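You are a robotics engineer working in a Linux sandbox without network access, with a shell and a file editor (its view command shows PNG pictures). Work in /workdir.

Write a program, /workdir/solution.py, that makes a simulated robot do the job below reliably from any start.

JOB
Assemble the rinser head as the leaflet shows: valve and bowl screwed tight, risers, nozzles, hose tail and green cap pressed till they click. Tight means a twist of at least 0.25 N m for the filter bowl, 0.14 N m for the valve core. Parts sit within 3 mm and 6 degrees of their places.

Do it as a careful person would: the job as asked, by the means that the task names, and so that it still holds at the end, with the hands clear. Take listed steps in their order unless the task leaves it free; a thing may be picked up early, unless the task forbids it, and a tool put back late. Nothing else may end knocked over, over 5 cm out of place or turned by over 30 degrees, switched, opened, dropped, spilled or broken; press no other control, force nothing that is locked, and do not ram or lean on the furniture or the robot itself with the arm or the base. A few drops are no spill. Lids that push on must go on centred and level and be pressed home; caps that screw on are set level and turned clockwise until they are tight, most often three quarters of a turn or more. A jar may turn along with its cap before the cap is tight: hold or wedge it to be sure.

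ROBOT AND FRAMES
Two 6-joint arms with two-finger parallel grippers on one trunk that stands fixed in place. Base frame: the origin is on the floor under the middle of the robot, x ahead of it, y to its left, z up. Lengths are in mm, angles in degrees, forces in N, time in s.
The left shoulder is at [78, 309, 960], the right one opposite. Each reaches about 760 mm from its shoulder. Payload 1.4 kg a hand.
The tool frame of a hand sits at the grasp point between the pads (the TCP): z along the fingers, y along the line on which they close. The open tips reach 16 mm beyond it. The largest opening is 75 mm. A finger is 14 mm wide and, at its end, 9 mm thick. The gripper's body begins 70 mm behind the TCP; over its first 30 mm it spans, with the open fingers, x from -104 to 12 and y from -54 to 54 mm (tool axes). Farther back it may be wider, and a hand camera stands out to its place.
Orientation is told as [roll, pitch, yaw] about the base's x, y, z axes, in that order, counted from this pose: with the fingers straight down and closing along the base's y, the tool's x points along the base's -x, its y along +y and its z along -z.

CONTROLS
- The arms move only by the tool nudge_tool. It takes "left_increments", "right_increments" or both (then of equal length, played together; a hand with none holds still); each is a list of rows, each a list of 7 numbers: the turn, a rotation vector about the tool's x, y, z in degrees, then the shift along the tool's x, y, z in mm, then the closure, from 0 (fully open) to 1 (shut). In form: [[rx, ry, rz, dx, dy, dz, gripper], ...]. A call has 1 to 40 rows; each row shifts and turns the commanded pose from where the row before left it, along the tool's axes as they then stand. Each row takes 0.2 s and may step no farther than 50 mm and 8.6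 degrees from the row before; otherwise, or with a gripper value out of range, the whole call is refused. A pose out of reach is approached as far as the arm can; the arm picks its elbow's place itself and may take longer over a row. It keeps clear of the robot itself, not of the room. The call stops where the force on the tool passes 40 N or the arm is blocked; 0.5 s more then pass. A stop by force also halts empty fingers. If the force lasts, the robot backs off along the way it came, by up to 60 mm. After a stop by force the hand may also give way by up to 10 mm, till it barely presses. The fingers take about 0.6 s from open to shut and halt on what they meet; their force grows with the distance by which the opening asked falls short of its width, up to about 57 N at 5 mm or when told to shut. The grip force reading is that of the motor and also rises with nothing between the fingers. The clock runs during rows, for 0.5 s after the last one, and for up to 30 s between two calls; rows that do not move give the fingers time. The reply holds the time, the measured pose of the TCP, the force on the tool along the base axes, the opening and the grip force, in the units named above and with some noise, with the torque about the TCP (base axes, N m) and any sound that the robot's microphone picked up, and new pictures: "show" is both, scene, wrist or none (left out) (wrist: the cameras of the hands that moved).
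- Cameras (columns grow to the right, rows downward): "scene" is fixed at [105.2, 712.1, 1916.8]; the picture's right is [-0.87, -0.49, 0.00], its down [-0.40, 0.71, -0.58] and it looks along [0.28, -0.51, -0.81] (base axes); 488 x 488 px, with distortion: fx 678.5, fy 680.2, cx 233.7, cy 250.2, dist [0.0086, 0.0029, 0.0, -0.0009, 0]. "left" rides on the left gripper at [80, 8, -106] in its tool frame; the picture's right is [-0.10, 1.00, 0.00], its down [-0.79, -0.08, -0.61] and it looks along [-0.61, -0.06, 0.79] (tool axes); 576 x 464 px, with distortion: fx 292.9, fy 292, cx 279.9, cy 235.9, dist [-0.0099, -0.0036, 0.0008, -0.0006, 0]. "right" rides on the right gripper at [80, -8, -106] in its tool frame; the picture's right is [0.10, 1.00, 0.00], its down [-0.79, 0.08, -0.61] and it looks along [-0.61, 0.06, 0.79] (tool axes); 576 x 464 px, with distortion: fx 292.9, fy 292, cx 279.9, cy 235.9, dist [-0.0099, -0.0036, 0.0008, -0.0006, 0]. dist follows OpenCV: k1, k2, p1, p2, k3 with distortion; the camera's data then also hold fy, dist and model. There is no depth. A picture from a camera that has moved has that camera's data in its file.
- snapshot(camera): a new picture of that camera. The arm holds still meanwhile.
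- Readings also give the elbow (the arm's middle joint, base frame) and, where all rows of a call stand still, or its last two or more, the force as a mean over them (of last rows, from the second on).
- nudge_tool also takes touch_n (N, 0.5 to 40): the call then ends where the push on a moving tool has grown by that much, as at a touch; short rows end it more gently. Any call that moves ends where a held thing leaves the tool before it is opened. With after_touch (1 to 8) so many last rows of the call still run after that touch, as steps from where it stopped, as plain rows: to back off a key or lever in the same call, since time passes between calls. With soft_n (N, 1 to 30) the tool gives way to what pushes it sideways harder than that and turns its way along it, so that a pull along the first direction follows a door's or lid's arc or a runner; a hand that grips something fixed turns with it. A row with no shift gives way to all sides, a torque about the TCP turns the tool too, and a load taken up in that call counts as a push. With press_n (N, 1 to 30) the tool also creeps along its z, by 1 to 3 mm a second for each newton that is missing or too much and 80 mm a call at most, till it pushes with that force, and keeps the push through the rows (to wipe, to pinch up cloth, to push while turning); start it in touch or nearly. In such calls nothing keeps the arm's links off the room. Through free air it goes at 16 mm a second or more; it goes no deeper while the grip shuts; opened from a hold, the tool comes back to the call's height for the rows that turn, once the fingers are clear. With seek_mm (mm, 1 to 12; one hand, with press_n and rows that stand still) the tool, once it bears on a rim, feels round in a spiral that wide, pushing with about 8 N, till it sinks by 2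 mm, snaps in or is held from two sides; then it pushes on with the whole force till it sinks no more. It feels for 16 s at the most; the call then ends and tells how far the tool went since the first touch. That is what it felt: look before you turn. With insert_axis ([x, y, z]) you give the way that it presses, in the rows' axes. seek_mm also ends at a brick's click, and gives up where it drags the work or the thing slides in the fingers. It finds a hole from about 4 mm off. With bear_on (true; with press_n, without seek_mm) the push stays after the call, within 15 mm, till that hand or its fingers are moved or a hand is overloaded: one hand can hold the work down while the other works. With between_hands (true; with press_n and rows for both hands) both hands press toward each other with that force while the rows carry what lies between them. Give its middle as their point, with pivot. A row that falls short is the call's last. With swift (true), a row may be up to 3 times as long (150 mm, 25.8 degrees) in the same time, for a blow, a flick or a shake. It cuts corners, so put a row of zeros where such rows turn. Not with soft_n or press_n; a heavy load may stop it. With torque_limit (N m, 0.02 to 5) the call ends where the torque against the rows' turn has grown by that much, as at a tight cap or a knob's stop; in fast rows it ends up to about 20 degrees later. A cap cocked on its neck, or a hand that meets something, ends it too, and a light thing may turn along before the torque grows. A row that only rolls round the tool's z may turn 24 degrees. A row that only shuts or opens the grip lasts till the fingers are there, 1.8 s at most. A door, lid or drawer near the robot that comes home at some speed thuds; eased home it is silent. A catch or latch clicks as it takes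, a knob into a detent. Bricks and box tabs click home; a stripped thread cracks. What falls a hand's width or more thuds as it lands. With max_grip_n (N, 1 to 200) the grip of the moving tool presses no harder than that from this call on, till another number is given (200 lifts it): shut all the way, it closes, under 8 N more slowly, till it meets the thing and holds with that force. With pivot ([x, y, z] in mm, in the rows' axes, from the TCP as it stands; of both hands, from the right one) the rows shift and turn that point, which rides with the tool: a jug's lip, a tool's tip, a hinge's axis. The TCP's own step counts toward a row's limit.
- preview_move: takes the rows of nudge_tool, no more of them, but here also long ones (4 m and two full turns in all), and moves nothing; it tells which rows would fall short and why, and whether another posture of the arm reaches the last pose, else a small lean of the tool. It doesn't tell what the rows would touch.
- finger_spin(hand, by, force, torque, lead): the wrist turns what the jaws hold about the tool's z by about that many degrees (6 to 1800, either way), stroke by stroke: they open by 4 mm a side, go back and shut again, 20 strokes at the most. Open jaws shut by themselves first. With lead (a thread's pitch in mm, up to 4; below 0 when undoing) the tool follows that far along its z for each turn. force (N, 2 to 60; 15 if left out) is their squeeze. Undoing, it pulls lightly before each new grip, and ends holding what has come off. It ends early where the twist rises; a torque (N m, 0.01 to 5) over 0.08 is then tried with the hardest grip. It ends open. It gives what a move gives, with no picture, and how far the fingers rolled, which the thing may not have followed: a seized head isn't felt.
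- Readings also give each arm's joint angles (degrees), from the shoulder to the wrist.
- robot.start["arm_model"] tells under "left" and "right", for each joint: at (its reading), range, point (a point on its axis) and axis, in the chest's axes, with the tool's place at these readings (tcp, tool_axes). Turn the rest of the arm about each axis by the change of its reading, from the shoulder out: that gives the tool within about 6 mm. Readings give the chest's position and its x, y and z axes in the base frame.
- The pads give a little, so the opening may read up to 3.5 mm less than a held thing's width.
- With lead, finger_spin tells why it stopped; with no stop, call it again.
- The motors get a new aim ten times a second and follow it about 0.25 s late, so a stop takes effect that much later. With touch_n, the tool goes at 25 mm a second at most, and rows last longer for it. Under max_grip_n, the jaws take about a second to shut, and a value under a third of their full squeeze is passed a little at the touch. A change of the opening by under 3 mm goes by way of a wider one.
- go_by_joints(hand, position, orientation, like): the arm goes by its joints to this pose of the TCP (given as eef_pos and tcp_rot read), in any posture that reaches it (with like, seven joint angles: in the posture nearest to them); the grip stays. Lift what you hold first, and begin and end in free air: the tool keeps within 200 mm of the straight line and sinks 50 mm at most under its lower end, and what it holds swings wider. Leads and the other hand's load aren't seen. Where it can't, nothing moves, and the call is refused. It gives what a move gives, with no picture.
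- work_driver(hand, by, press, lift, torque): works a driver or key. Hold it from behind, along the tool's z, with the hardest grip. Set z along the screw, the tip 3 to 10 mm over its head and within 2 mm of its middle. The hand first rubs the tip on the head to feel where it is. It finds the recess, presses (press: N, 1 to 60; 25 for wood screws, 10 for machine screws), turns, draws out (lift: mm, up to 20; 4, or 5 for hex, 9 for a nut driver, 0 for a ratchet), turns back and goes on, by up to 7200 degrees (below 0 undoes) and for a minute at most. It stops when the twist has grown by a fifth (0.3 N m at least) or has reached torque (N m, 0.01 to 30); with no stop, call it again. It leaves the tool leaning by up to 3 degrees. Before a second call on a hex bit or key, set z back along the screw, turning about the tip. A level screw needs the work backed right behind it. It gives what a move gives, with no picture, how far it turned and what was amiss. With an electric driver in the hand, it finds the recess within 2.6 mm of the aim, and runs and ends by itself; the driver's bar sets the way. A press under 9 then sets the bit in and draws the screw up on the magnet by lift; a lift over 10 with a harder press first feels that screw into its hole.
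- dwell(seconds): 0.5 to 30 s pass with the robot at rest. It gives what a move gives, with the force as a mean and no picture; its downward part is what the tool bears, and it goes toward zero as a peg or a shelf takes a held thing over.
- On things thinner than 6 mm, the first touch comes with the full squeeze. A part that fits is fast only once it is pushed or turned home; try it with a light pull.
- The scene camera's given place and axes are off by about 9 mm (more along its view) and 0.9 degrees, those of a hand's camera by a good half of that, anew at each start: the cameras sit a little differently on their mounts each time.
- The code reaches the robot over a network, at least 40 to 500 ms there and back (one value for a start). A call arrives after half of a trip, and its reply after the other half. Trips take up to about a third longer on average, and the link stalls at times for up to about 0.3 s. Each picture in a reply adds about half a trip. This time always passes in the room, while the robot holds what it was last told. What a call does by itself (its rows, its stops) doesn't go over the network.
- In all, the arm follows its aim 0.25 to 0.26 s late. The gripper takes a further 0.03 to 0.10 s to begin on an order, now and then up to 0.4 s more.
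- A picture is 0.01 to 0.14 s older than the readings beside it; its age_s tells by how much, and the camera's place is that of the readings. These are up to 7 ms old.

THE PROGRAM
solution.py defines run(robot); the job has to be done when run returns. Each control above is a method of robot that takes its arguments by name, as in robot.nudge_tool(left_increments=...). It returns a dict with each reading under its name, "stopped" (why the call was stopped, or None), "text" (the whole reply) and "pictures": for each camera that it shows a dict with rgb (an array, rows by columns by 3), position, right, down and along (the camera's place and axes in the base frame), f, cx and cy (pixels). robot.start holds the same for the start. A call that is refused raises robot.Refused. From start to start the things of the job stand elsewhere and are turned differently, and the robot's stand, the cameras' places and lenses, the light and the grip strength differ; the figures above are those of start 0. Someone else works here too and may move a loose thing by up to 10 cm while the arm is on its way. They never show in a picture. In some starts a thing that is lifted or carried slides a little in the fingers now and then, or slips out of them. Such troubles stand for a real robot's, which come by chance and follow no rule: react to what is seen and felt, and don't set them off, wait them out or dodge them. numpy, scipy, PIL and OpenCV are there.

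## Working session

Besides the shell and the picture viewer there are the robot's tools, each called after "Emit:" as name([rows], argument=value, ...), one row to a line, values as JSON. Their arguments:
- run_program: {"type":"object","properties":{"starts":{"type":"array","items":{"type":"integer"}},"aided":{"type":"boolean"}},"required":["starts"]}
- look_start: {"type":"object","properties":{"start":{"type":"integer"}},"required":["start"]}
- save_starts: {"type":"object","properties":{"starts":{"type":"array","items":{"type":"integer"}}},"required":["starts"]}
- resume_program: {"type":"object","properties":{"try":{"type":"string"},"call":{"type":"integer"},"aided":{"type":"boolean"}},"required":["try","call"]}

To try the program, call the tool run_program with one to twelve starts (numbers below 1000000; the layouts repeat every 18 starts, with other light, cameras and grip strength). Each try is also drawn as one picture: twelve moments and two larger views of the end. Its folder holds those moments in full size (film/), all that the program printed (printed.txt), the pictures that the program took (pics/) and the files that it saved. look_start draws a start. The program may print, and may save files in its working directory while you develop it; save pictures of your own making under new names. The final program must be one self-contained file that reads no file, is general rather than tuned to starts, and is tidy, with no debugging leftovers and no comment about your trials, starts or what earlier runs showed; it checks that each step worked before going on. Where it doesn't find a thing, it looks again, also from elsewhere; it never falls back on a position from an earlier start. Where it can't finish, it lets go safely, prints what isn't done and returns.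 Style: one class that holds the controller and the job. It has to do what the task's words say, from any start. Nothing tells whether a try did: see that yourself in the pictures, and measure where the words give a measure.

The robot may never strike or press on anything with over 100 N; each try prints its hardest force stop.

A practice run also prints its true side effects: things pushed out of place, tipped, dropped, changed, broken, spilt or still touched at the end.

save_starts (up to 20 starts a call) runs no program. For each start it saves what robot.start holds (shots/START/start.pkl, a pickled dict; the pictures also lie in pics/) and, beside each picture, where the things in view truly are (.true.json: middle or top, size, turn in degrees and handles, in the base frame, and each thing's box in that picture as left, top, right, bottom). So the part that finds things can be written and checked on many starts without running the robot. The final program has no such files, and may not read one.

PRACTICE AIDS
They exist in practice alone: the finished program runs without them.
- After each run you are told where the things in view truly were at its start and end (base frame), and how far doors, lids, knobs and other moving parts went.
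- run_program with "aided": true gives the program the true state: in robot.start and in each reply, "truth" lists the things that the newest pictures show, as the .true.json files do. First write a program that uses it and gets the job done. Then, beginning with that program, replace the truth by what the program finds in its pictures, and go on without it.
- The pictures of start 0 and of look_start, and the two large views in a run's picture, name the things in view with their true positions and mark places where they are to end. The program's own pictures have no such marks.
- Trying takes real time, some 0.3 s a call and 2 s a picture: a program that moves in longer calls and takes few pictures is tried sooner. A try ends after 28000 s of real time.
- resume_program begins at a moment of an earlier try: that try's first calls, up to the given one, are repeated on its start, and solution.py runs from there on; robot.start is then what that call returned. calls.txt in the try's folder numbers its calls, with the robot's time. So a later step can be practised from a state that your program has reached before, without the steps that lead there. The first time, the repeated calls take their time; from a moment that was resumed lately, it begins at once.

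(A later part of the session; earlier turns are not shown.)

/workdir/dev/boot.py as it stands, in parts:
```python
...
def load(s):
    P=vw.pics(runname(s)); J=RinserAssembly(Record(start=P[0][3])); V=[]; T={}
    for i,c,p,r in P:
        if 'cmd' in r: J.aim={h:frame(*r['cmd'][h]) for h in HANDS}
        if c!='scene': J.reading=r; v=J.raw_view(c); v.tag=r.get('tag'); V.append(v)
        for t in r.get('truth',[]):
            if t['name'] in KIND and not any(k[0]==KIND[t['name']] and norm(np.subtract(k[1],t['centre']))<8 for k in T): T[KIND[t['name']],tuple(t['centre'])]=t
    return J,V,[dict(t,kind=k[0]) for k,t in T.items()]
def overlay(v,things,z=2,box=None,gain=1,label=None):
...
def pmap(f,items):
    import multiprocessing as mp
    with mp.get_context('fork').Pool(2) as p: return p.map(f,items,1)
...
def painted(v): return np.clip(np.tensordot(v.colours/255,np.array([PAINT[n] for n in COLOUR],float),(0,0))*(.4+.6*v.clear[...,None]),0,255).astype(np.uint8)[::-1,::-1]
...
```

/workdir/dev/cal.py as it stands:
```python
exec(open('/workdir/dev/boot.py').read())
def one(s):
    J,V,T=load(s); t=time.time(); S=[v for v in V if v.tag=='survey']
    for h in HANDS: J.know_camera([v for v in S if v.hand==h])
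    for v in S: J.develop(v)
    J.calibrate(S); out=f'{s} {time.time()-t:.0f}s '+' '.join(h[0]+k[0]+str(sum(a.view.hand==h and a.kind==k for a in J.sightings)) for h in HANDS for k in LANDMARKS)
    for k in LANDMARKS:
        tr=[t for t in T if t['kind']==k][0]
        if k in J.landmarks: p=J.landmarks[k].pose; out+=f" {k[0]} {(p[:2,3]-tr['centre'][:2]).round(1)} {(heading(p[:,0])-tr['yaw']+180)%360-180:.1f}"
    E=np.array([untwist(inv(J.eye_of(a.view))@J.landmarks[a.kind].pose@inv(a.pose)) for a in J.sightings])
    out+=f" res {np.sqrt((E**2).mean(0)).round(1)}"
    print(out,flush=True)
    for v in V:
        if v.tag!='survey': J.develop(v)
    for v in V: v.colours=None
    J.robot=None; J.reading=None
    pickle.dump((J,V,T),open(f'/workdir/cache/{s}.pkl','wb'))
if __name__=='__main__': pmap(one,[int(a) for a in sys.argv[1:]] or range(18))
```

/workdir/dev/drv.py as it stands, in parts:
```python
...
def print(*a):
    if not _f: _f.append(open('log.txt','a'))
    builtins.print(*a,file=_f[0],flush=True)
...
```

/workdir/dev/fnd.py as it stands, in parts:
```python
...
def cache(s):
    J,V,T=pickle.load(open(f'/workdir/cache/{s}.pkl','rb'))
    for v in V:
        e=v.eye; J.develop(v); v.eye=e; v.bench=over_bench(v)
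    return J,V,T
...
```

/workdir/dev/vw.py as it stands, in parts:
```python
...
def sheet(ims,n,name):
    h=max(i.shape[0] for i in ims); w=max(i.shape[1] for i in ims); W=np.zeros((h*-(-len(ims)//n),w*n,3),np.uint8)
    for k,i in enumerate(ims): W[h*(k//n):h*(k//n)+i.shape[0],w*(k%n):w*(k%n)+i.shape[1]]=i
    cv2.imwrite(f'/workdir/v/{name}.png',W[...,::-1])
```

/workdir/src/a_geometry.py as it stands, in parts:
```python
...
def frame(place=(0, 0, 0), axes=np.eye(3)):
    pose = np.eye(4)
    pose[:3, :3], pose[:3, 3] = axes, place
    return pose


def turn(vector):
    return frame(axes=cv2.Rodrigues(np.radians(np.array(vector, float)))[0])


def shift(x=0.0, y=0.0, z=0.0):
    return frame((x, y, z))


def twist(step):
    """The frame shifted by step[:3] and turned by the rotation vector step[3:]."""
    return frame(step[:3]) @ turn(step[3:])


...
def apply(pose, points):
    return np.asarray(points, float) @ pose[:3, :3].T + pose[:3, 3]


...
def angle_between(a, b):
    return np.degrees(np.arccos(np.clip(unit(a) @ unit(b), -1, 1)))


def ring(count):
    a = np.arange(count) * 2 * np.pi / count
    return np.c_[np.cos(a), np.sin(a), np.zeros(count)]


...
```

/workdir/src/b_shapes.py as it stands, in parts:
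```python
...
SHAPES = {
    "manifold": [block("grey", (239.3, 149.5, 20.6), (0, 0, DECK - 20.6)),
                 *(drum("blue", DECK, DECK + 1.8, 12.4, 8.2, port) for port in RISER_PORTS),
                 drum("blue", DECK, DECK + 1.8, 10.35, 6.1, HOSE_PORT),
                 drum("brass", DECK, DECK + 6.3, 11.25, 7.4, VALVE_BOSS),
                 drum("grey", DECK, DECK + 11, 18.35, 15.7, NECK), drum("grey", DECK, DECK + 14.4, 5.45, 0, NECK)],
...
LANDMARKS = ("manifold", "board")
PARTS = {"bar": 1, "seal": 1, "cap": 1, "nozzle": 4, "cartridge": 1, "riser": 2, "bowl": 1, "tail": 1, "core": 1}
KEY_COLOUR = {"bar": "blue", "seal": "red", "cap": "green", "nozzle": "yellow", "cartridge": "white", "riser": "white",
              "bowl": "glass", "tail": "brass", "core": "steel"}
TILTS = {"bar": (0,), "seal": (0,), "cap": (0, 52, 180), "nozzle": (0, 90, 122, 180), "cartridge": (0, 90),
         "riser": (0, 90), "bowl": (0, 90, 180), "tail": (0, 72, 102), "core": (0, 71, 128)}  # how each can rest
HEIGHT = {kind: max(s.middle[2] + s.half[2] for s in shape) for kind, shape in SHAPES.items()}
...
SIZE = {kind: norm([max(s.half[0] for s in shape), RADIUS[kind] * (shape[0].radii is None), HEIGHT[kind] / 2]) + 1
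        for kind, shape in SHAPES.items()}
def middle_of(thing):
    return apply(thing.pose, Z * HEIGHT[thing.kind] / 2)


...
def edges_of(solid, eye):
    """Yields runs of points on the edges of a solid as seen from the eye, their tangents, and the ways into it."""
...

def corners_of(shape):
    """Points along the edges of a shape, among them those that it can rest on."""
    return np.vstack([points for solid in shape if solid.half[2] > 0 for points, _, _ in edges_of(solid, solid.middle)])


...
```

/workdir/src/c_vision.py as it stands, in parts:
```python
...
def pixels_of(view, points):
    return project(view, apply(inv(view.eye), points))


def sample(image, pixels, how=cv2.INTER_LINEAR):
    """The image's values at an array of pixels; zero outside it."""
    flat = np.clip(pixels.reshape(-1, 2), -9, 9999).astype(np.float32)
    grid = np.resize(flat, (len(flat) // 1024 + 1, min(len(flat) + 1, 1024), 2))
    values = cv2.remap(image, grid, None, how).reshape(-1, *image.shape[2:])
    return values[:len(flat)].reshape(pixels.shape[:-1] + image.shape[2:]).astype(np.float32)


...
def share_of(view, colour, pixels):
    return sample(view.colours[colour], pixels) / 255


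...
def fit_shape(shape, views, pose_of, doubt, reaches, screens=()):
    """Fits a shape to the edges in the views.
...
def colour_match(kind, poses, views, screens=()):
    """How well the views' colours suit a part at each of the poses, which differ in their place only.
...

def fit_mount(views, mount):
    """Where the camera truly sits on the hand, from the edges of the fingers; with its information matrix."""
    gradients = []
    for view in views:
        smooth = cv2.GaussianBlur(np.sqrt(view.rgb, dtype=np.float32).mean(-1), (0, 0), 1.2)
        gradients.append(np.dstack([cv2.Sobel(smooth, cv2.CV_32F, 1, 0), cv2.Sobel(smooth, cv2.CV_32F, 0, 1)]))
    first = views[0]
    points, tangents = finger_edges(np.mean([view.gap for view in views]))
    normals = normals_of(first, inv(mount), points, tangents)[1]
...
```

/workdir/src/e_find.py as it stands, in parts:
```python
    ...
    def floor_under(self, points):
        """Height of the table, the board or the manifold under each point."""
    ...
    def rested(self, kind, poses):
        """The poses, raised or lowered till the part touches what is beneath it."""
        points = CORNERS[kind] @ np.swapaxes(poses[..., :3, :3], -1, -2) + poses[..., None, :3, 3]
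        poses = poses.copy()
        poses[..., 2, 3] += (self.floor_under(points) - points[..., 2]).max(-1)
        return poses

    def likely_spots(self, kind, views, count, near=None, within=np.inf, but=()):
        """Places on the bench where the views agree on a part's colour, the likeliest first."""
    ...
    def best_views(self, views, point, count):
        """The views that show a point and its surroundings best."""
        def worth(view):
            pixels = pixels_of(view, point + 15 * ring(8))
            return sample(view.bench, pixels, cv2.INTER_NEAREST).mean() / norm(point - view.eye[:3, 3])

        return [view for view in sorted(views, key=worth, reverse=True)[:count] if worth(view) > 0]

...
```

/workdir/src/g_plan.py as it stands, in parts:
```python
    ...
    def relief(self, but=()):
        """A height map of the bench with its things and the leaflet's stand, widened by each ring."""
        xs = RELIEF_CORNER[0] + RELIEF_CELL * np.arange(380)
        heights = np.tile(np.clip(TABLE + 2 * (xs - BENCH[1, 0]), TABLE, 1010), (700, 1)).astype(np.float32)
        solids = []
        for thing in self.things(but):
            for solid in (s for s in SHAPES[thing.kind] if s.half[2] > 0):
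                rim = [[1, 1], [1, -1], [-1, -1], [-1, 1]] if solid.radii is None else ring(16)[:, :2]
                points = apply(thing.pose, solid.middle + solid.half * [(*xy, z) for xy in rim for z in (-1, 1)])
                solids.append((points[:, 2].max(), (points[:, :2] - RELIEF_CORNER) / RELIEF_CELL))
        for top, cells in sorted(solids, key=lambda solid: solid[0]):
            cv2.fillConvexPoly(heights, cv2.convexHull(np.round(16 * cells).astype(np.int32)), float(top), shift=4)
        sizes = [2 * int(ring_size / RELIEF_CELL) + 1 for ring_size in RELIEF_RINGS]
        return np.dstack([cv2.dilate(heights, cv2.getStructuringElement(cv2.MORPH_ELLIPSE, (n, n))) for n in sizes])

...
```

```bash
cd /workdir; export OMP_NUM_THREADS=1 OPENBLAS_NUM_THREADS=1; (python dev/cal.py; python dev/fnd.py) 2>&1 | cut -c1-330; python - <<'E'
import cv2,numpy as np,glob
ims=[cv2.resize(cv2.imread(glob.glob(f'/workdir/shots/{s}/pics/*scene.png')[0]),None,fx=1.05,fy=1.05) for s in (0,2,7,12,15,16) if glob.glob(f'/workdir/shots/{s}/pics/*scene.png')]
print(len(ims)); cv2.imwrite('/workdir/v/scenes.png',np.vstack([np.hstack(ims[:3]),np.hstack(ims[3:6])]))
E
```

```text
0 14s lm1 lb4 rm3 rb1 m [-0.5 -0.3] 0.4 b [ 0.2 -0.7] 0.2 res [1.2 1.6 1.  0.2 0.2 0.1]
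1 15s lm1 lb4 rm4 rb1 m [-1.2  0.9] -0.2 b [-0.2  0.1] 0.1 res [0.9 1.9 1.4 0.3 0.3 0.2]
3 15s lm0 lb4 rm2 rb2 m [-0.2  2.5] -0.0 b [ 0.4 -0.3] 0.1 res [0.8 0.7 0.6 0.2 0.2 0.2]
2 16s lm2 lb5 rm5 rb1 m [-0.1 -0.8] 0.2 b [-0.1 -0.5] -0.0 res [1.  0.6 0.6 0.1 0.2 0.2]
4 15s lm1 lb4 rm5 rb1 m [-0.6  1.7] 0.2 b [-1.1 -0.1] 0.2 res [1.9 2.6 3.1 0.5 0.3 0.2]
5 17s lm0 lb4 rm5 rb1 m [-0.1  1. ] -0.4 b [0.4 0. ] -0.1 res [0.6 1.  0.7 0.2 0.2 0.2]
6 16s lm1 lb4 rm4 rb1 m [-0.7  0.4] -0.2 b [ 0.4 -0.6] 0.0 res [0.9 1.  0.9 0.2 0.2 0.2]
7 16s lm2 lb2 rm5 rb2 m [-0.3 -0.6] 0.0 b [-0.1 -1.4] -0.4 res [1.4 3.3 1.4 0.5 0.2 0.1]
8 16s lm1 lb3 rm5 rb3 m [-0.9 -1.6] -0.3 b [ 1.2 -1.4] -0.2 res [1.1 1.  1.  0.2 0.2 0.1]
9 17s lm1 lb5 rm4 rb1 m [-0.   2.1] 0.6 b [-0.5  0. ] 0.1 res [0.8 1.  1.  0.2 0.3 0.2]
10 16s lm1 lb4 rm4 rb2 m [-0.5  0.2] -0.3 b [ 0.4 -0.6] -0.1 res [1.  1.2 0.7 0.2 0.2 0.2]
11 15s lm1 lb5 rm4 rb1 m [ 1.  -0.1] 0.4 b [ 0.4 -0.7] 0.1 res [1.5 1.7 1.  0.3 0.3 0.2]
12 18s lm1 lb5 rm5 rb1 m [-0.8 -0.5] 0.2 b [-0.7 -0.6] -0.2 res [1.1 1.5 1.6 0.2 0.4 0.2]
13 15s lm0 lb4 rm4 rb1 m [-0.5  0.2] 0.0 b [-1.  -0.8] 0.1 res [1.1 1.4 1.  0.3 0.3 0.3]
14 14s lm0 lb4 rm4 rb2 m [-0.7 -0.1] -0.3 b [-0.2 -0.7] -0.0 res [1.1 1.1 0.5 0.2 0.2 0.2]
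15 15s lm1 lb5 rm4 rb1 m [-0.3  0.1] -0.3 b [-0.3 -0.2] 0.1 res [0.8 0.8 1.  0.2 0.3 0.2]
16 21s lm0 lb4 rm4 rb2 m [-0.9 -0.3] 0.1 b [-1.4 -1.7] 0.3 res [1.9 2.7 1.6 0.5 0.4 0.3]
17 21s lm0 lb4 rm5 rb1 m [-0.9  1. ] -0.6 b [0.2 0.9] -0.0 res [0.7 0.6 0.9 0.1 0.3 0.2]
0 24s med 1.0 low [(1.22, 'core'), (1.23, 'tail')] nozzle e=[ 0.4 -1.5 -0.4] tilt 180/0 sc 1.42; nozzle e=[ 0.9 -0.6 -0.7] tilt 180/0 sc 1.58; nozzle e=[ 0.2 -0.2 -0.3] tilt 180/0 sc 1.61; nozzle e=[-0.7 -0.6 -0. ] tilt 180/0 sc 1.34; [('riser', [612.0, -368.0, 751.0], 1.0), ('bowl', [648.0, -487.0, 765.0], 0.89)]
1 27s med 0.9 low [(1.0, 'core'), (1.27, 'bowl')] MISS cartridge [592.0, 138.0, 779.0] 0; MISS riser [450.0, 336.0, 779.0] 0; nozzle e=[-0.6  0.3 -0.2] tilt 180/0 sc 1.45; nozzle e=[ 0.5  0.2 -0.8] tilt 180/0 sc 1.46; nozzle e=[-1.6  1.   2.3] tilt 130/90 sc 1.27; FALSE cartridge [689. 211. 755.] 1.04; FALSE riser [679. 305. 749
2 27s med 1.1 low [(0.98, 'core'), (1.42, 'cartridge')] MISS riser [455.0, 430.0, 748.0] 90; nozzle e=[ 0.1 -0.6 -0.1] tilt 180/0 sc 1.53; nozzle e=[ 0.1 -0.7 -0.1] tilt 180/0 sc 1.57; FALSE riser [ 611. -272.  751.] 1.42; [('riser', [612.0, -345.0, 750.0], 1.21)]
3 24s med 1.2 low [(1.16, 'core'), (1.29, 'cartridge')] nozzle e=[-0.2 -0.3  0.2] tilt 180/0 sc 1.51; nozzle e=[0.4 1.1 0.3] tilt 180/0 sc 1.44; nozzle e=[-0.1 -0.   0.2] tilt 180/0 sc 1.53; [('riser', [611.0, -411.0, 750.0], 1.31)]
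5 20s med 1.0 low [(1.15, 'core'), (1.23, 'bowl')] bowl e=[ 5.5  0.3 -3.1] tilt 8/12 sc 1.23; nozzle e=[-0.6  2.1  1.6] tilt 121/90 sc 1.41; nozzle e=[ 0.7  0.5 -0.5] tilt 180/0 sc 1.58; [('riser', [613.0, -443.0, 748.0], 1.31)]
4 28s med 1.6 low [(1.04, 'core'), (1.3, 'tail')] MISS riser [372.0, -41.0, 770.0] 0; nozzle e=[-1.6  0.3 -0.3] tilt 180/0 sc 1.32; nozzle e=[-0.9  0.4 -0.9] tilt 180/0 sc 1.41; FALSE riser [678. -77. 751.] 1.56; [('cartridge', [684.0, -41.0, 755.0], 1.08), ('riser', [370.0, -40.0, 770.0], 1.53)]
6 23s med 0.8 low [(0.95, 'core'), (1.26, 'bowl')] cap e=[0.1 0.1 2.2] tilt 8/0 sc 1.61; nozzle e=[-0.   0.7  0.2] tilt 180/0 sc 1.47; [('riser', [614.0, -435.0, 748.0], 1.33)]
7 22s med 1.5 low [(0.87, 'bowl'), (1.35, 'tail')] cartridge e=[ 2.6 -1.5 -2.7] tilt 0/0 sc 1.47; MISS core [390.0, -138.0, 760.0] 0; cap e=[ 1.1 -1.1  1.1] tilt 12/0 sc 1.51; nozzle e=[ 1.4 -0.1 -0.7] tilt 180/0 sc 1.44; FALSE core [363. 516. 753.] 1.08; [('cartridge', [617.0, -460.0, 754.0], 1.02), ('riser', [687.0, -122.0, 75
8 20s med 2.5 low [(1.08, 'core'), (1.3, 'tail')] MISS cartridge [371.0, 228.0, 770.0] 0; nozzle e=[ 2.3 -1.2 -0.4] tilt 180/0 sc 1.47; FALSE cartridge [ 615. -462.  756.] 0.90; [('riser', [682.0, -439.0, 748.0], 1.15), ('core', [419.0, 520.0, 755.0], 1.07)]
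9 24s med 1.2 low [(1.1, 'core'), (1.31, 'cartridge')] nozzle e=[-0.2  0.1 -0.7] tilt 180/0 sc 1.55; nozzle e=[ 0.1  1.1 -0.5] tilt 180/0 sc 1.36; nozzle e=[-0.1  0.4 -0.2] tilt 180/0 sc 1.55; nozzle e=[-0.2  0.1 -0.2] tilt 180/0 sc 1.39; [('cartridge', [694.0, 71.0, 771.0], 0.97), ('riser', [689.0, 86.0, 752.0], 1.47)]
10 16s med 1.1 low [(0.96, 'bowl'), (1.17, 'core')] cartridge e=[ 1.  -2.3 -0.2] tilt 95/90 sc 1.32; MISS riser [632.0, 240.0, 770.0] 0; nozzle e=[ 1.  -0.2  0.2] tilt 180/0 sc 1.55; FALSE riser [ 611. -414.  750.] 1.37; [('riser', [633.0, 240.0, 769.0], 1.17)]
11 21s med 1.2 low [(1.16, 'core'), (1.27, 'tail')] nozzle e=[-0.1 -0.6  0.9] tilt 165/0 sc 1.37; [('riser', [614.0, -382.0, 749.0], 1.37)]
12 20s med 1.0 low [(1.03, 'tail'), (1.19, 'core')] tail e=[-0.8 -0.1 -0. ] tilt 99/90 sc 1.03; nozzle e=[-0.1 -0.1 -1.2] tilt 180/0 sc 1.40; [('riser', [614.0, -462.0, 748.0], 1.29), ('bowl', [661.0, -461.0, 764.0], 0.84)]
13 22s med 1.2 low [(1.28, 'bowl'), (1.3, 'tail')] bowl e=[ 2.9 -1.  -3.1] tilt 0/0 sc 1.28; nozzle e=[-0.6 -0.5 -0.8] tilt 180/0 sc 1.52; nozzle e=[-0.8  0.3 -0.7] tilt 180/0 sc 1.58; nozzle e=[-0.6 -0.1 -0.7] tilt 180/0 sc 1.60; [('riser', [613.0, -391.0, 750.0], 1.37)]
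14 27s med 1.2 low [(0.91, 'core'), (1.24, 'bowl')] cartridge e=[ 2.7 -0.3 -2.7] tilt 0/0 sc 1.38; cap e=[ 0.6 -0.5  1.6] tilt 11/0 sc 1.51; nozzle e=[-0.1 -0.6 -0.2] tilt 180/0 sc 1.48; nozzle e=[1.1 0.5 0.3] tilt 85/90 sc 1.45; [('cartridge', [697.0, -78.0, 772.0], 0.88), ('riser', [691.0, -62.0, 753.0], 1.42)]
15 22s med 0.9 low [(1.08, 'bowl'), (1.09, 'core')] [('riser', [612.0, -391.0, 749.0], 1.27)]
16 20s med 1.4 low [(1.26, 'bowl'), (1.36, 'tail')] MISS core [621.0, -134.0, 760.0] 0; nozzle e=[-0.6  0.5 -0.7] tilt 180/0 sc 1.39; nozzle e=[-0.4 -1.2 -0.4] tilt 180/0 sc 1.60; nozzle e=[-0.7 -1.2 -1.1] tilt 180/0 sc 1.52; FALSE core [514. 519. 753.] 1.07; [('cartridge', [664.0, -461.0, 755.0], 1.06), ('riser', [662.0, -462.0
17 21s med 1.4 low [(1.04, 'core'), (1.33, 'bowl')] MISS riser [445.0, 108.0, 779.0] 0; nozzle e=[ 0.9  1.9 -0.5] tilt 180/0 sc 1.52; nozzle e=[ 0.4  0.7 -0.1] tilt 180/0 sc 1.33; FALSE riser [ 612. -316.  750.] 1.31; [('riser', [615.0, -459.0, 748.0], 1.3)]
6
```

View /workdir/v/scenes.png

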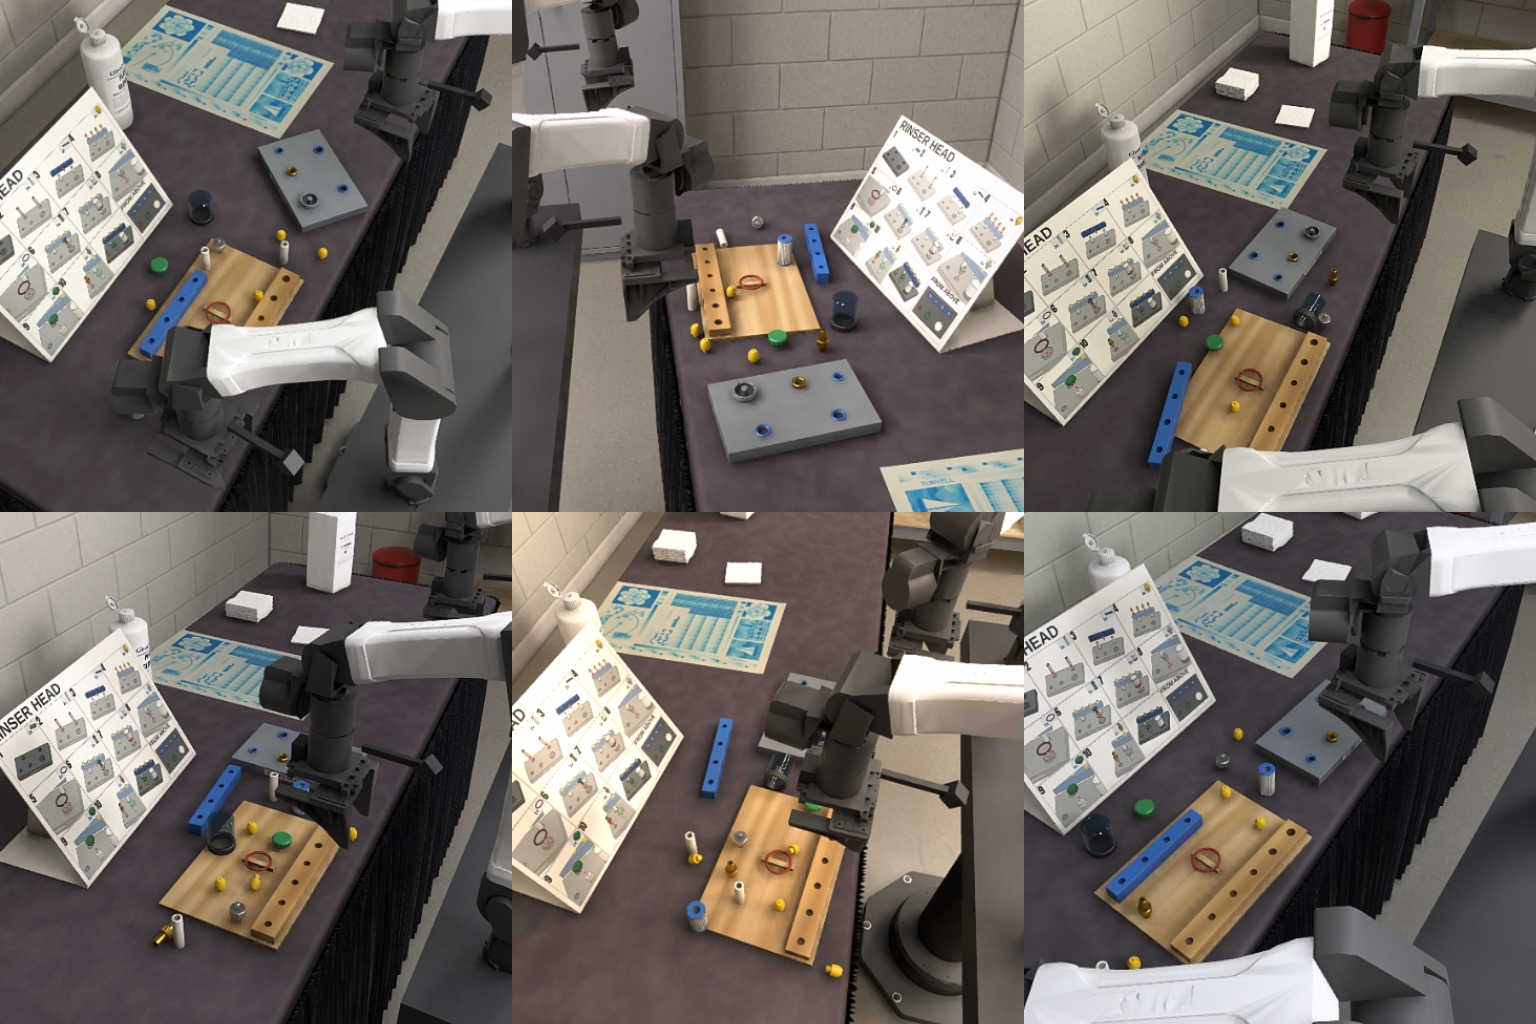

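```bash
cd /workdir; python - <<'E'
p='src/c_vision.py'; s=open(p).read()
s=s.replace('''def fit_mount(''','''def silhouette(kind, pose, view, corner, size, zoom=4):
    """How much of each pixel in a window of the view a part covers."""
    mask = np.zeros((size * zoom,) * 2, np.uint8)
    for solid in (s for s in SHAPES[kind] if s.half[2] > 0):
        pixels = (pixels_of(view, apply(pose, hull_of(solid))) - corner + 0.5) * zoom - 0.5
        cv2.fillConvexPoly(mask, cv2.convexHull(np.round(np.clip(pixels, -2e3, 4e3) * 8).astype(np.int32)), 255, shift=3)
    return cv2.resize(mask, (size, size), interpolation=cv2.INTER_AREA) / 255


def colour_spill(kind, pose, views):
    """How much of a narrow band round a part's outline shows the part's colour, from 0 to 1."""
    spilt, band = 0.0, 1.0
    for view in views:
        middle = apply(pose, Z * HEIGHT[kind] / 2)
        scale = view.focal[0] / max(apply(inv(view.eye), middle)[2], 60)
        half = int(1.4 * scale * (SIZE[kind] + 6))
        corner = np.round(pixels_of(view, middle)) - half
        outside = silhouette(kind, pose, view, corner, 2 * half) < 0.2
        near = outside & (cv2.distanceTransform(outside.astype(np.uint8), cv2.DIST_L2, 3) < 1 + 3 * scale)
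        pixels = corner + np.argwhere(near)[:, ::-1]
        weight = sample(view.bench, pixels, cv2.INTER_NEAREST)
        spilt, band = spilt + weight @ share_of(view, COLOUR[KEY_COLOUR[kind]], pixels), band + weight.sum()
    return spilt / band


def fit_mount(''')
open(p,'w').write(s)
p='src/b_shapes.py'; s=open(p).read()
s=s.replace('''def corners_of(shape):
    """Points along the edges of a shape, among them those that it can rest on."""
    return np.vstack([points for solid in shape if solid.half[2] > 0 for points, _, _ in edges_of(solid, solid.middle)])
''','''def hull_of(solid):
    """The corners of a solid, a round one taken as a polygon."""
    if solid.radii is None:
        return solid.middle + solid.half * list(itertools.product((-1, 1), repeat=3))
    return np.vstack([solid.middle + Z * end * solid.half[2] + ring(24) * r for end, r in zip((-1, 1), solid.radii)])


def corners_of(shape):
    """Points along the edges of a shape, among them those that it can rest on."""
    return np.vstack([np.vstack([run[0] for run in edges_of(solid, solid.middle)]) if solid.radii is None
                      else hull_of(solid) for solid in shape if solid.half[2] > 0])
''')
s=s.replace('''"tail": (0, 72, 102), "core": (0, 71, 128)}''','''"tail": (0, 90), "core": (0, 71, 90, 126)}''').replace('"cap": (0, 52, 180)','"cap": (0, 49, 180)')
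open(p,'w').write(s)
p='src/g_plan.py'; s=open(p).read()
s=s.replace('''                rim = [[1, 1], [1, -1], [-1, -1], [-1, 1]] if solid.radii is None else ring(16)[:, :2]
                points = apply(thing.pose, solid.middle + solid.half * [(*xy, z) for xy in rim for z in (-1, 1)])
''','''                points = apply(thing.pose, hull_of(solid))
''')
open(p,'w').write(s)
E
cat > /tmp/a.py <<'E'
__name__='x'
exec(open('/workdir/dev/fnd.py').read())
def refined(self, kind, pose, views, reaches, screens, lean=0.01):
    for rounds in (reaches[:-2], reaches[-2:]):
        pose = self.rested(kind, pose)
        middle = apply(pose, Z * HEIGHT[kind] / 2)
        fit = fit_shape(SHAPES[kind], views, lambda x: frame(middle) @ twist(x) @ frame(-middle) @ pose,[6, 6, 1.2, lean, lean, 10], rounds, screens)
        pose = fit.pose
    net, area = colour_match(kind, fit.pose[None], views, screens)
    return Record(kind=kind, pose=fit.pose, net=net[0], area=area, quality=fit.quality, matched=fit.matched/len(views), spill=colour_spill(kind,fit.pose,views))
def hyps(self,kind,views,spot):
    screens=[]; out=[]
    steps = np.arange(-3, 4) * np.clip(SIZE[kind] / 8, 2.5, 6)
    places = np.array([frame(spot + [dx, dy, 0]) for dx in steps for dy in steps])
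    for tilt in TILTS[kind]:
        tries=[]
        yaws = range(0, 180, 6) if kind == "bar" else range(0, 360, 20) if tilt % 180 else (0,)
        for yaw in yaws[:len(yaws) // 2] if tilt and kind in ("riser", "cartridge") else yaws:
            poses = self.rested(kind, places @ turn(Z * yaw) @ turn(Y * tilt) @ shift(z=-HEIGHT[kind] / 2))
            net = colour_match(kind, poses, views, screens)[0]; tries.append((net.max(), poses[net.argmax()]))
        tries.sort(key=lambda a:-a[0]); ch=[]
        for net,pose in tries:
            if all(angle_between(pose[:3,2],o[:3,2])>70 for o in ch) and len(ch)<2: ch.append(pose)
        for pose in ch:
            f=refined(self,kind,pose,views,(8,4,3,2,1.5),screens); f.tilt=tilt; f.e=None; out.append(f)
    return out
def one(s):
    J,V,T=cache(s); S=[v for v in V if v.tag=='survey']; R=[]
    for t in T:
        k=t['kind']
        if k in LANDMARKS or k in('bar','seal'): continue
        c=np.array(t['centre']); spot=c.copy(); spot[2]=J.floor_under(spot[None])[0]
        R.append(('far',s,t,hyps(J,k,J.best_views(S,c,4),spot)))
        v=J.best_views([v for v in V if v.tag!='survey'],c,1)
        if v and norm(v[0].eye[:3,3]-c)<240: R.append(('near',s,t,hyps(J,k,v,spot)))
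    for k in ('riser','cartridge','core','bowl'):
        for spot in J.likely_spots(k,S,PARTS[k]+3):
            if all(norm((spot-t['centre'])[:2])>40 for t in T if t['kind']==k): R.append(('false',s,dict(kind=k,centre=spot,tilt=-1),hyps(J,k,J.best_views(S,spot,4),spot)))
    return R
R=sum(pmap(one,range(18)),[]); pickle.dump(R,open('cache/hyps.pkl','wb'))
E
time python /tmp/a.py
cat > /tmp/b.py <<'E'
exec(open('/workdir/dev/boot.py').read())
R=pickle.load(open('cache/hyps.pkl','rb'))
def right(t,f): return abs(f.tilt-t['tilt'])<15 and norm(middle_of(f)-t['centre'])<7
for wq,ws,wn in ((1,0,.5),(1,1,.5),(1,2,.5),(.5,1,.5),(.5,2,.5),(.3,2,0),(.3,2,.5),(0,2,0),(0,2,1),(.5,3,0),(.5,3,1)):
    bad={}; lo={}; hi={}
    for tag,s,t,H in R:
        m=max(max(f.net for f in H),1); sc=lambda f:f.net/(f.area+15)+wq*f.quality-ws*f.spill
        b=max(H,key=lambda f:sc(f)+wn*f.net/m); k=t['kind']
        if tag=='false': hi[k]=max(hi.get(k,-9),sc(b))
        else:
            if tag=='far': lo[k]=min(lo.get(k,9),sc(b))
            if not right(t,b): bad[tag[0]+k]=bad.get(tag[0]+k,0)+1
    print(wq,ws,wn,bad,{k:(round(float(lo[k]),2),round(float(hi[k]),2)) for k in hi})
E
python /tmp/b.py
```

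```text
Traceback (most recent call last):
  File "/tmp/a.py", line 40, in <module>
    R=sum(pmap(one,range(18)),[]); pickle.dump(R,open('cache/hyps.pkl','wb'))
          ~~~~^^^^^^^^^^^^^^^
  File "<string>", line 31, in pmap
_pickle.PicklingError: Can't pickle <function one at 0x7f3b085591c0>: import of module 'x' failed

real	0m1.581s
user	0m1.494s
sys	0m0.162s
Traceback (most recent call last):
  File "/tmp/b.py", line 2, in <module>
    R=pickle.load(open('cache/hyps.pkl','rb'))
                  ~~~~^^^^^^^^^^^^^^^^^^^^^^^
FileNotFoundError: [Errno 2] No such file or directory: 'cache/hyps.pkl'
```

```bash
cd /workdir; export OMP_NUM_THREADS=1 OPENBLAS_NUM_THREADS=1; sed -i "s/^__name__='x'//; s#^exec(open('/workdir/dev/fnd.py').read())#exec(open('/workdir/dev/fnd.py').read().split('def one')[0])#" /tmp/a.py; time python /tmp/a.py; python /tmp/b.py
```

```text
1 0 0.5 {'ncore': 11, 'nriser': 4, 'fnozzle': 37, 'nnozzle': 39, 'nbowl': 2, 'ntail': 2} {'riser': (1.1, 1.59), 'cartridge': (1.15, 1.06), 'core': (0.92, 1.05), 'bowl': (0.87, 1.01)}
1 1 0.5 {'nriser': 4, 'fnozzle': 33, 'nnozzle': 39, 'ncore': 10, 'nbowl': 2, 'ntail': 2} {'riser': (1.04, 1.29), 'cartridge': (1.09, 0.82), 'core': (0.78, 0.51), 'bowl': (0.79, 0.71)}
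1 2 0.5 {'nriser': 4, 'fnozzle': 30, 'nnozzle': 38, 'ncore': 8, 'nbowl': 2, 'ntail': 2} {'riser': (0.98, 1.02), 'cartridge': (1.03, 0.66), 'core': (0.65, 0.23), 'bowl': (0.71, 0.48)}
0.5 1 0.5 {'ncore': 12, 'nriser': 4, 'fnozzle': 44, 'nnozzle': 53, 'nbowl': 2, 'ntail': 2} {'riser': (0.61, 0.98), 'cartridge': (0.71, 0.65), 'core': (0.47, 0.38), 'bowl': (0.59, 0.58)}
0.5 2 0.5 {'nriser': 4, 'fnozzle': 41, 'nnozzle': 52, 'ncore': 10, 'nbowl': 2, 'ntail': 2} {'riser': (0.55, 0.77), 'cartridge': (0.64, 0.49), 'core': (0.33, 0.09), 'bowl': (0.51, 0.33)}
0.3 2 0 {'nriser': 4, 'fnozzle': 35, 'nnozzle': 51, 'ncore': 11, 'nbowl': 2, 'ntail': 2} {'riser': (0.38, 0.67), 'cartridge': (0.49, 0.42), 'core': (0.21, 0.04), 'bowl': (0.43, 0.27)}
0.3 2 0.5 {'ncore': 13, 'nriser': 4, 'fnozzle': 45, 'nnozzle': 54, 'nbowl': 2, 'ntail': 2, 'ncap': 1} {'riser': (0.38, 0.67), 'cartridge': (0.49, 0.42), 'core': (0.21, 0.04), 'bowl': (0.43, 0.27)}
0 2 0 {'ncore': 14, 'nriser': 4, 'fnozzle': 50, 'nnozzle': 59, 'fcore': 1, 'nbowl': 2, 'ntail': 2, 'ncap': 1} {'riser': (0.12, 0.52), 'cartridge': (0.26, 0.31), 'core': (0.02, -0.04), 'bowl': (0.31, 0.18)}
0 2 1 {'ncore': 15, 'nriser': 4, 'fnozzle': 53, 'nnozzle': 61, 'nbowl': 2, 'ntail': 2, 'ncap': 1} {'riser': (0.12, 0.52), 'cartridge': (0.26, 0.28), 'core': (0.02, -0.04), 'bowl': (0.31, 0.18)}
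0.5 3 0 {'nriser': 4, 'fnozzle': 28, 'nnozzle': 41, 'ncore': 8, 'nbowl': 2, 'ntail': 2} {'riser': (0.37, 0.65), 'cartridge': (0.56, 0.36), 'core': (0.2, -0.08), 'bowl': (0.43, 0.17)}
0.5 3 1 {'ncore': 13, 'nriser': 4, 'fnozzle': 43, 'nnozzle': 53, 'nbowl': 2, 'ntail': 2, 'ncap': 1} {'riser': (0.37, 0.65), 'cartridge': (0.56, 0.36), 'core': (0.2, -0.1), 'bowl': (0.43, 0.17)}
real	4m17.497s
user	7m54.277s
sys	0m9.581s
```

```bash
cd /workdir; cat > /tmp/b.py <<'E'
exec(open('/workdir/dev/boot.py').read())
R=pickle.load(open('cache/hyps.pkl','rb')); n=0
def right(t,f): return abs(f.tilt-t['tilt'])<15 and norm(middle_of(f)-t['centre'])<7
sc=lambda f:f.net/(f.area+15)+f.quality-2*f.spill
from collections import Counter; C=Counter()
d=lambda f,t:f"t{f.tilt} e{norm(middle_of(f)-t['centre']):.0f} n{f.net/(f.area+15):.2f} q{f.quality:.2f} s{f.spill:.2f} m{f.matched:.0f}"
for tag,s,t,H in R:
    m=max(max(f.net for f in H),1); b=max(H,key=lambda f:sc(f)+.5*f.net/m); k=t['kind']
    if tag=='false':
        if k=='riser' and sc(b)>.85: print('false',s,middle_of(b).round(),d(b,t))
    elif not right(t,b):
        g=max([f for f in H if abs(f.tilt-t['tilt'])<15],key=sc); C[tag,k,t['tilt'],b.tilt]+=1
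        if C[tag,k,t['tilt'],b.tilt]<4: print(tag,s,k,t['tilt'],'|',d(b,t),'|',d(g,t))
    elif k=='riser' and sc(b)<1.2: print('weak',tag,s,d(b,t))
print(C)
E
python /tmp/b.py
```

```text
near 0 riser 0 | t0 e8 n0.78 q0.43 s0.13 m40 | t0 e8 n0.78 q0.43 s0.13 m40
far 0 nozzle 0 | t180 e2 n0.76 q0.67 s0.03 m54 | t0 e1 n0.67 q0.75 s0.03 m69
far 0 nozzle 0 | t180 e1 n0.80 q0.78 s0.01 m67 | t0 e0 n0.72 q0.84 s0.01 m75
near 0 nozzle 0 | t0 e10 n0.87 q0.75 s0.01 m67 | t0 e10 n0.87 q0.75 s0.01 m67
far 0 nozzle 0 | t180 e0 n0.83 q0.78 s0.01 m63 | t0 e1 n0.77 q0.81 s0.01 m72
near 0 nozzle 0 | t180 e3 n0.89 q0.75 s0.00 m56 | t0 e3 n0.79 q0.82 s0.00 m70
near 0 nozzle 0 | t180 e1 n0.92 q0.78 s0.00 m57 | t0 e1 n0.81 q0.82 s0.00 m69
near 1 core 0 | t126 e14 n0.36 q0.37 s0.05 m34 | t0 e10 n-0.01 q0.17 s0.09 m20
weak far 1 t0 e1 n0.75 q0.78 s0.26 m71
near 1 nozzle 0 | t180 e1 n0.92 q0.72 s0.00 m54 | t0 e1 n0.75 q0.74 s0.00 m63
weak far 2 t90 e1 n0.24 q0.86 s0.06 m68
weak near 2 t90 e2 n0.32 q0.88 s0.05 m63
near 4 nozzle 0 | t122 e2 n0.90 q0.49 s0.00 m38 | t0 e2 n0.59 q0.87 s0.00 m76
near 5 bowl 12 | t90 e26 n-0.05 q0.14 s0.11 m40 | t0 e17 n-0.29 q0.13 s0.08 m43
near 5 tail 0 | t90 e19 n-0.77 q0.00 s0.00 m0 | t0 e14 n-0.79 q0.00 s0.00 m0
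near 5 core 0 | t126 e6 n0.67 q0.35 s0.16 m35 | t0 e2 n0.64 q0.34 s0.20 m37
near 6 riser 0 | t90 e25 n0.42 q0.30 s0.12 m15 | t0 e24 n0.46 q0.23 s0.13 m21
near 6 nozzle 0 | t122 e14 n0.08 q0.17 s0.25 m14 | t0 e12 n-0.27 q0.08 s0.26 m7
near 6 nozzle 0 | t122 e9 n-0.78 q0.00 s0.00 m0 | t0 e9 n-0.78 q0.00 s0.00 m0
near 7 core 0 | t126 e8 n0.18 q0.34 s0.04 m38 | t0 e2 n0.12 q0.58 s0.07 m61
false 7 [ 613. -462.  748.] t90 e13 n0.94 q0.57 s0.32 m49
false 7 [ 690. -122.  749.] t90 e16 n0.97 q0.62 s0.30 m55
false 8 [ 612. -462.  748.] t90 e13 n0.93 q0.58 s0.27 m52
near 10 bowl 91 | t90 e9 n0.80 q0.29 s0.24 m51 | t90 e9 n0.80 q0.29 s0.24 m51
weak far 10 t0 e2 n0.36 q0.76 s0.04 m70
weak near 10 t0 e5 n0.51 q0.51 s0.04 m47
weak near 10 t0 e4 n0.24 q0.38 s0.13 m34
near 11 core 0 | t71 e17 n0.61 q0.26 s0.21 m12 | t0 e13 n0.28 q0.10 s0.10 m10
near 11 riser 0 | t0 e16 n-0.63 q0.13 s0.02 m12 | t0 e16 n-0.63 q0.13 s0.02 m12
near 13 riser 0 | t0 e9 n0.81 q0.34 s0.12 m29 | t0 e9 n0.81 q0.34 s0.12 m29
false 13 [ 613. -393.  749.] t90 e14 n0.90 q0.47 s0.25 m43
false 14 [694. -64. 748.] t90 e15 n0.76 q0.50 s0.12 m44
weak near 15 t0 e5 n0.57 q0.58 s0.06 m53
near 16 tail 0 | t0 e12 n0.55 q0.33 s0.18 m30 | t0 e12 n0.55 q0.33 s0.18 m30
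Counter({('near', 'nozzle', 0, 180): 31, ('far', 'nozzle', 0, 180): 30, ('near', 'core', 0, 126): 7, ('near', 'nozzle', 0, 122): 6, ('near', 'riser', 0, 0): 3, ('near', 'nozzle', 0, 0): 1, ('near', 'bowl', 12, 90): 1, ('near', 'tail', 0, 90): 1, ('near', 'riser', 0, 90): 1, ('near', 'bowl', 91, 90): 1, ('near', 'core', 0, 71): 1, ('near', 'tail', 0, 0): 1})
```

```bash
cd /workdir; cat > /tmp/a.py <<'E'
exec(open('/workdir/dev/fnd.py').read().split('def one')[0])
ims=[];ps=[]
for s,kind,test in ((10,'nozzle',lambda t:t['tilt']==180),(11,'nozzle',lambda t:t['tilt']>100),(0,'nozzle',lambda t:1),(10,'riser',lambda t:t['centre'][0]>600),(2,'riser',lambda t:t['tilt']>50),(4,'core',lambda t:1)):
    J,V,T=cache(s); t=[t for t in T if t['kind']==kind and test(t)][0]; c=np.array(t['centre'])
    for v in J.best_views(V,c,4):
        w=3*SIZE[kind]*293/norm(v.eye[:3,3]-c); ims.append(overlay(v,[],190/w,(c,w),1,f'{s} {norm(v.eye[:3,3]-c):.0f}'))
        u=Record(**vars(v)); u.rgb=painted(v)[::-1,::-1]; ims.append(overlay(u,[],190/w,(c,w)))
vw.sheet(ims,8,'a')
E
python /tmp/a.py
```

```text
(no output)
```

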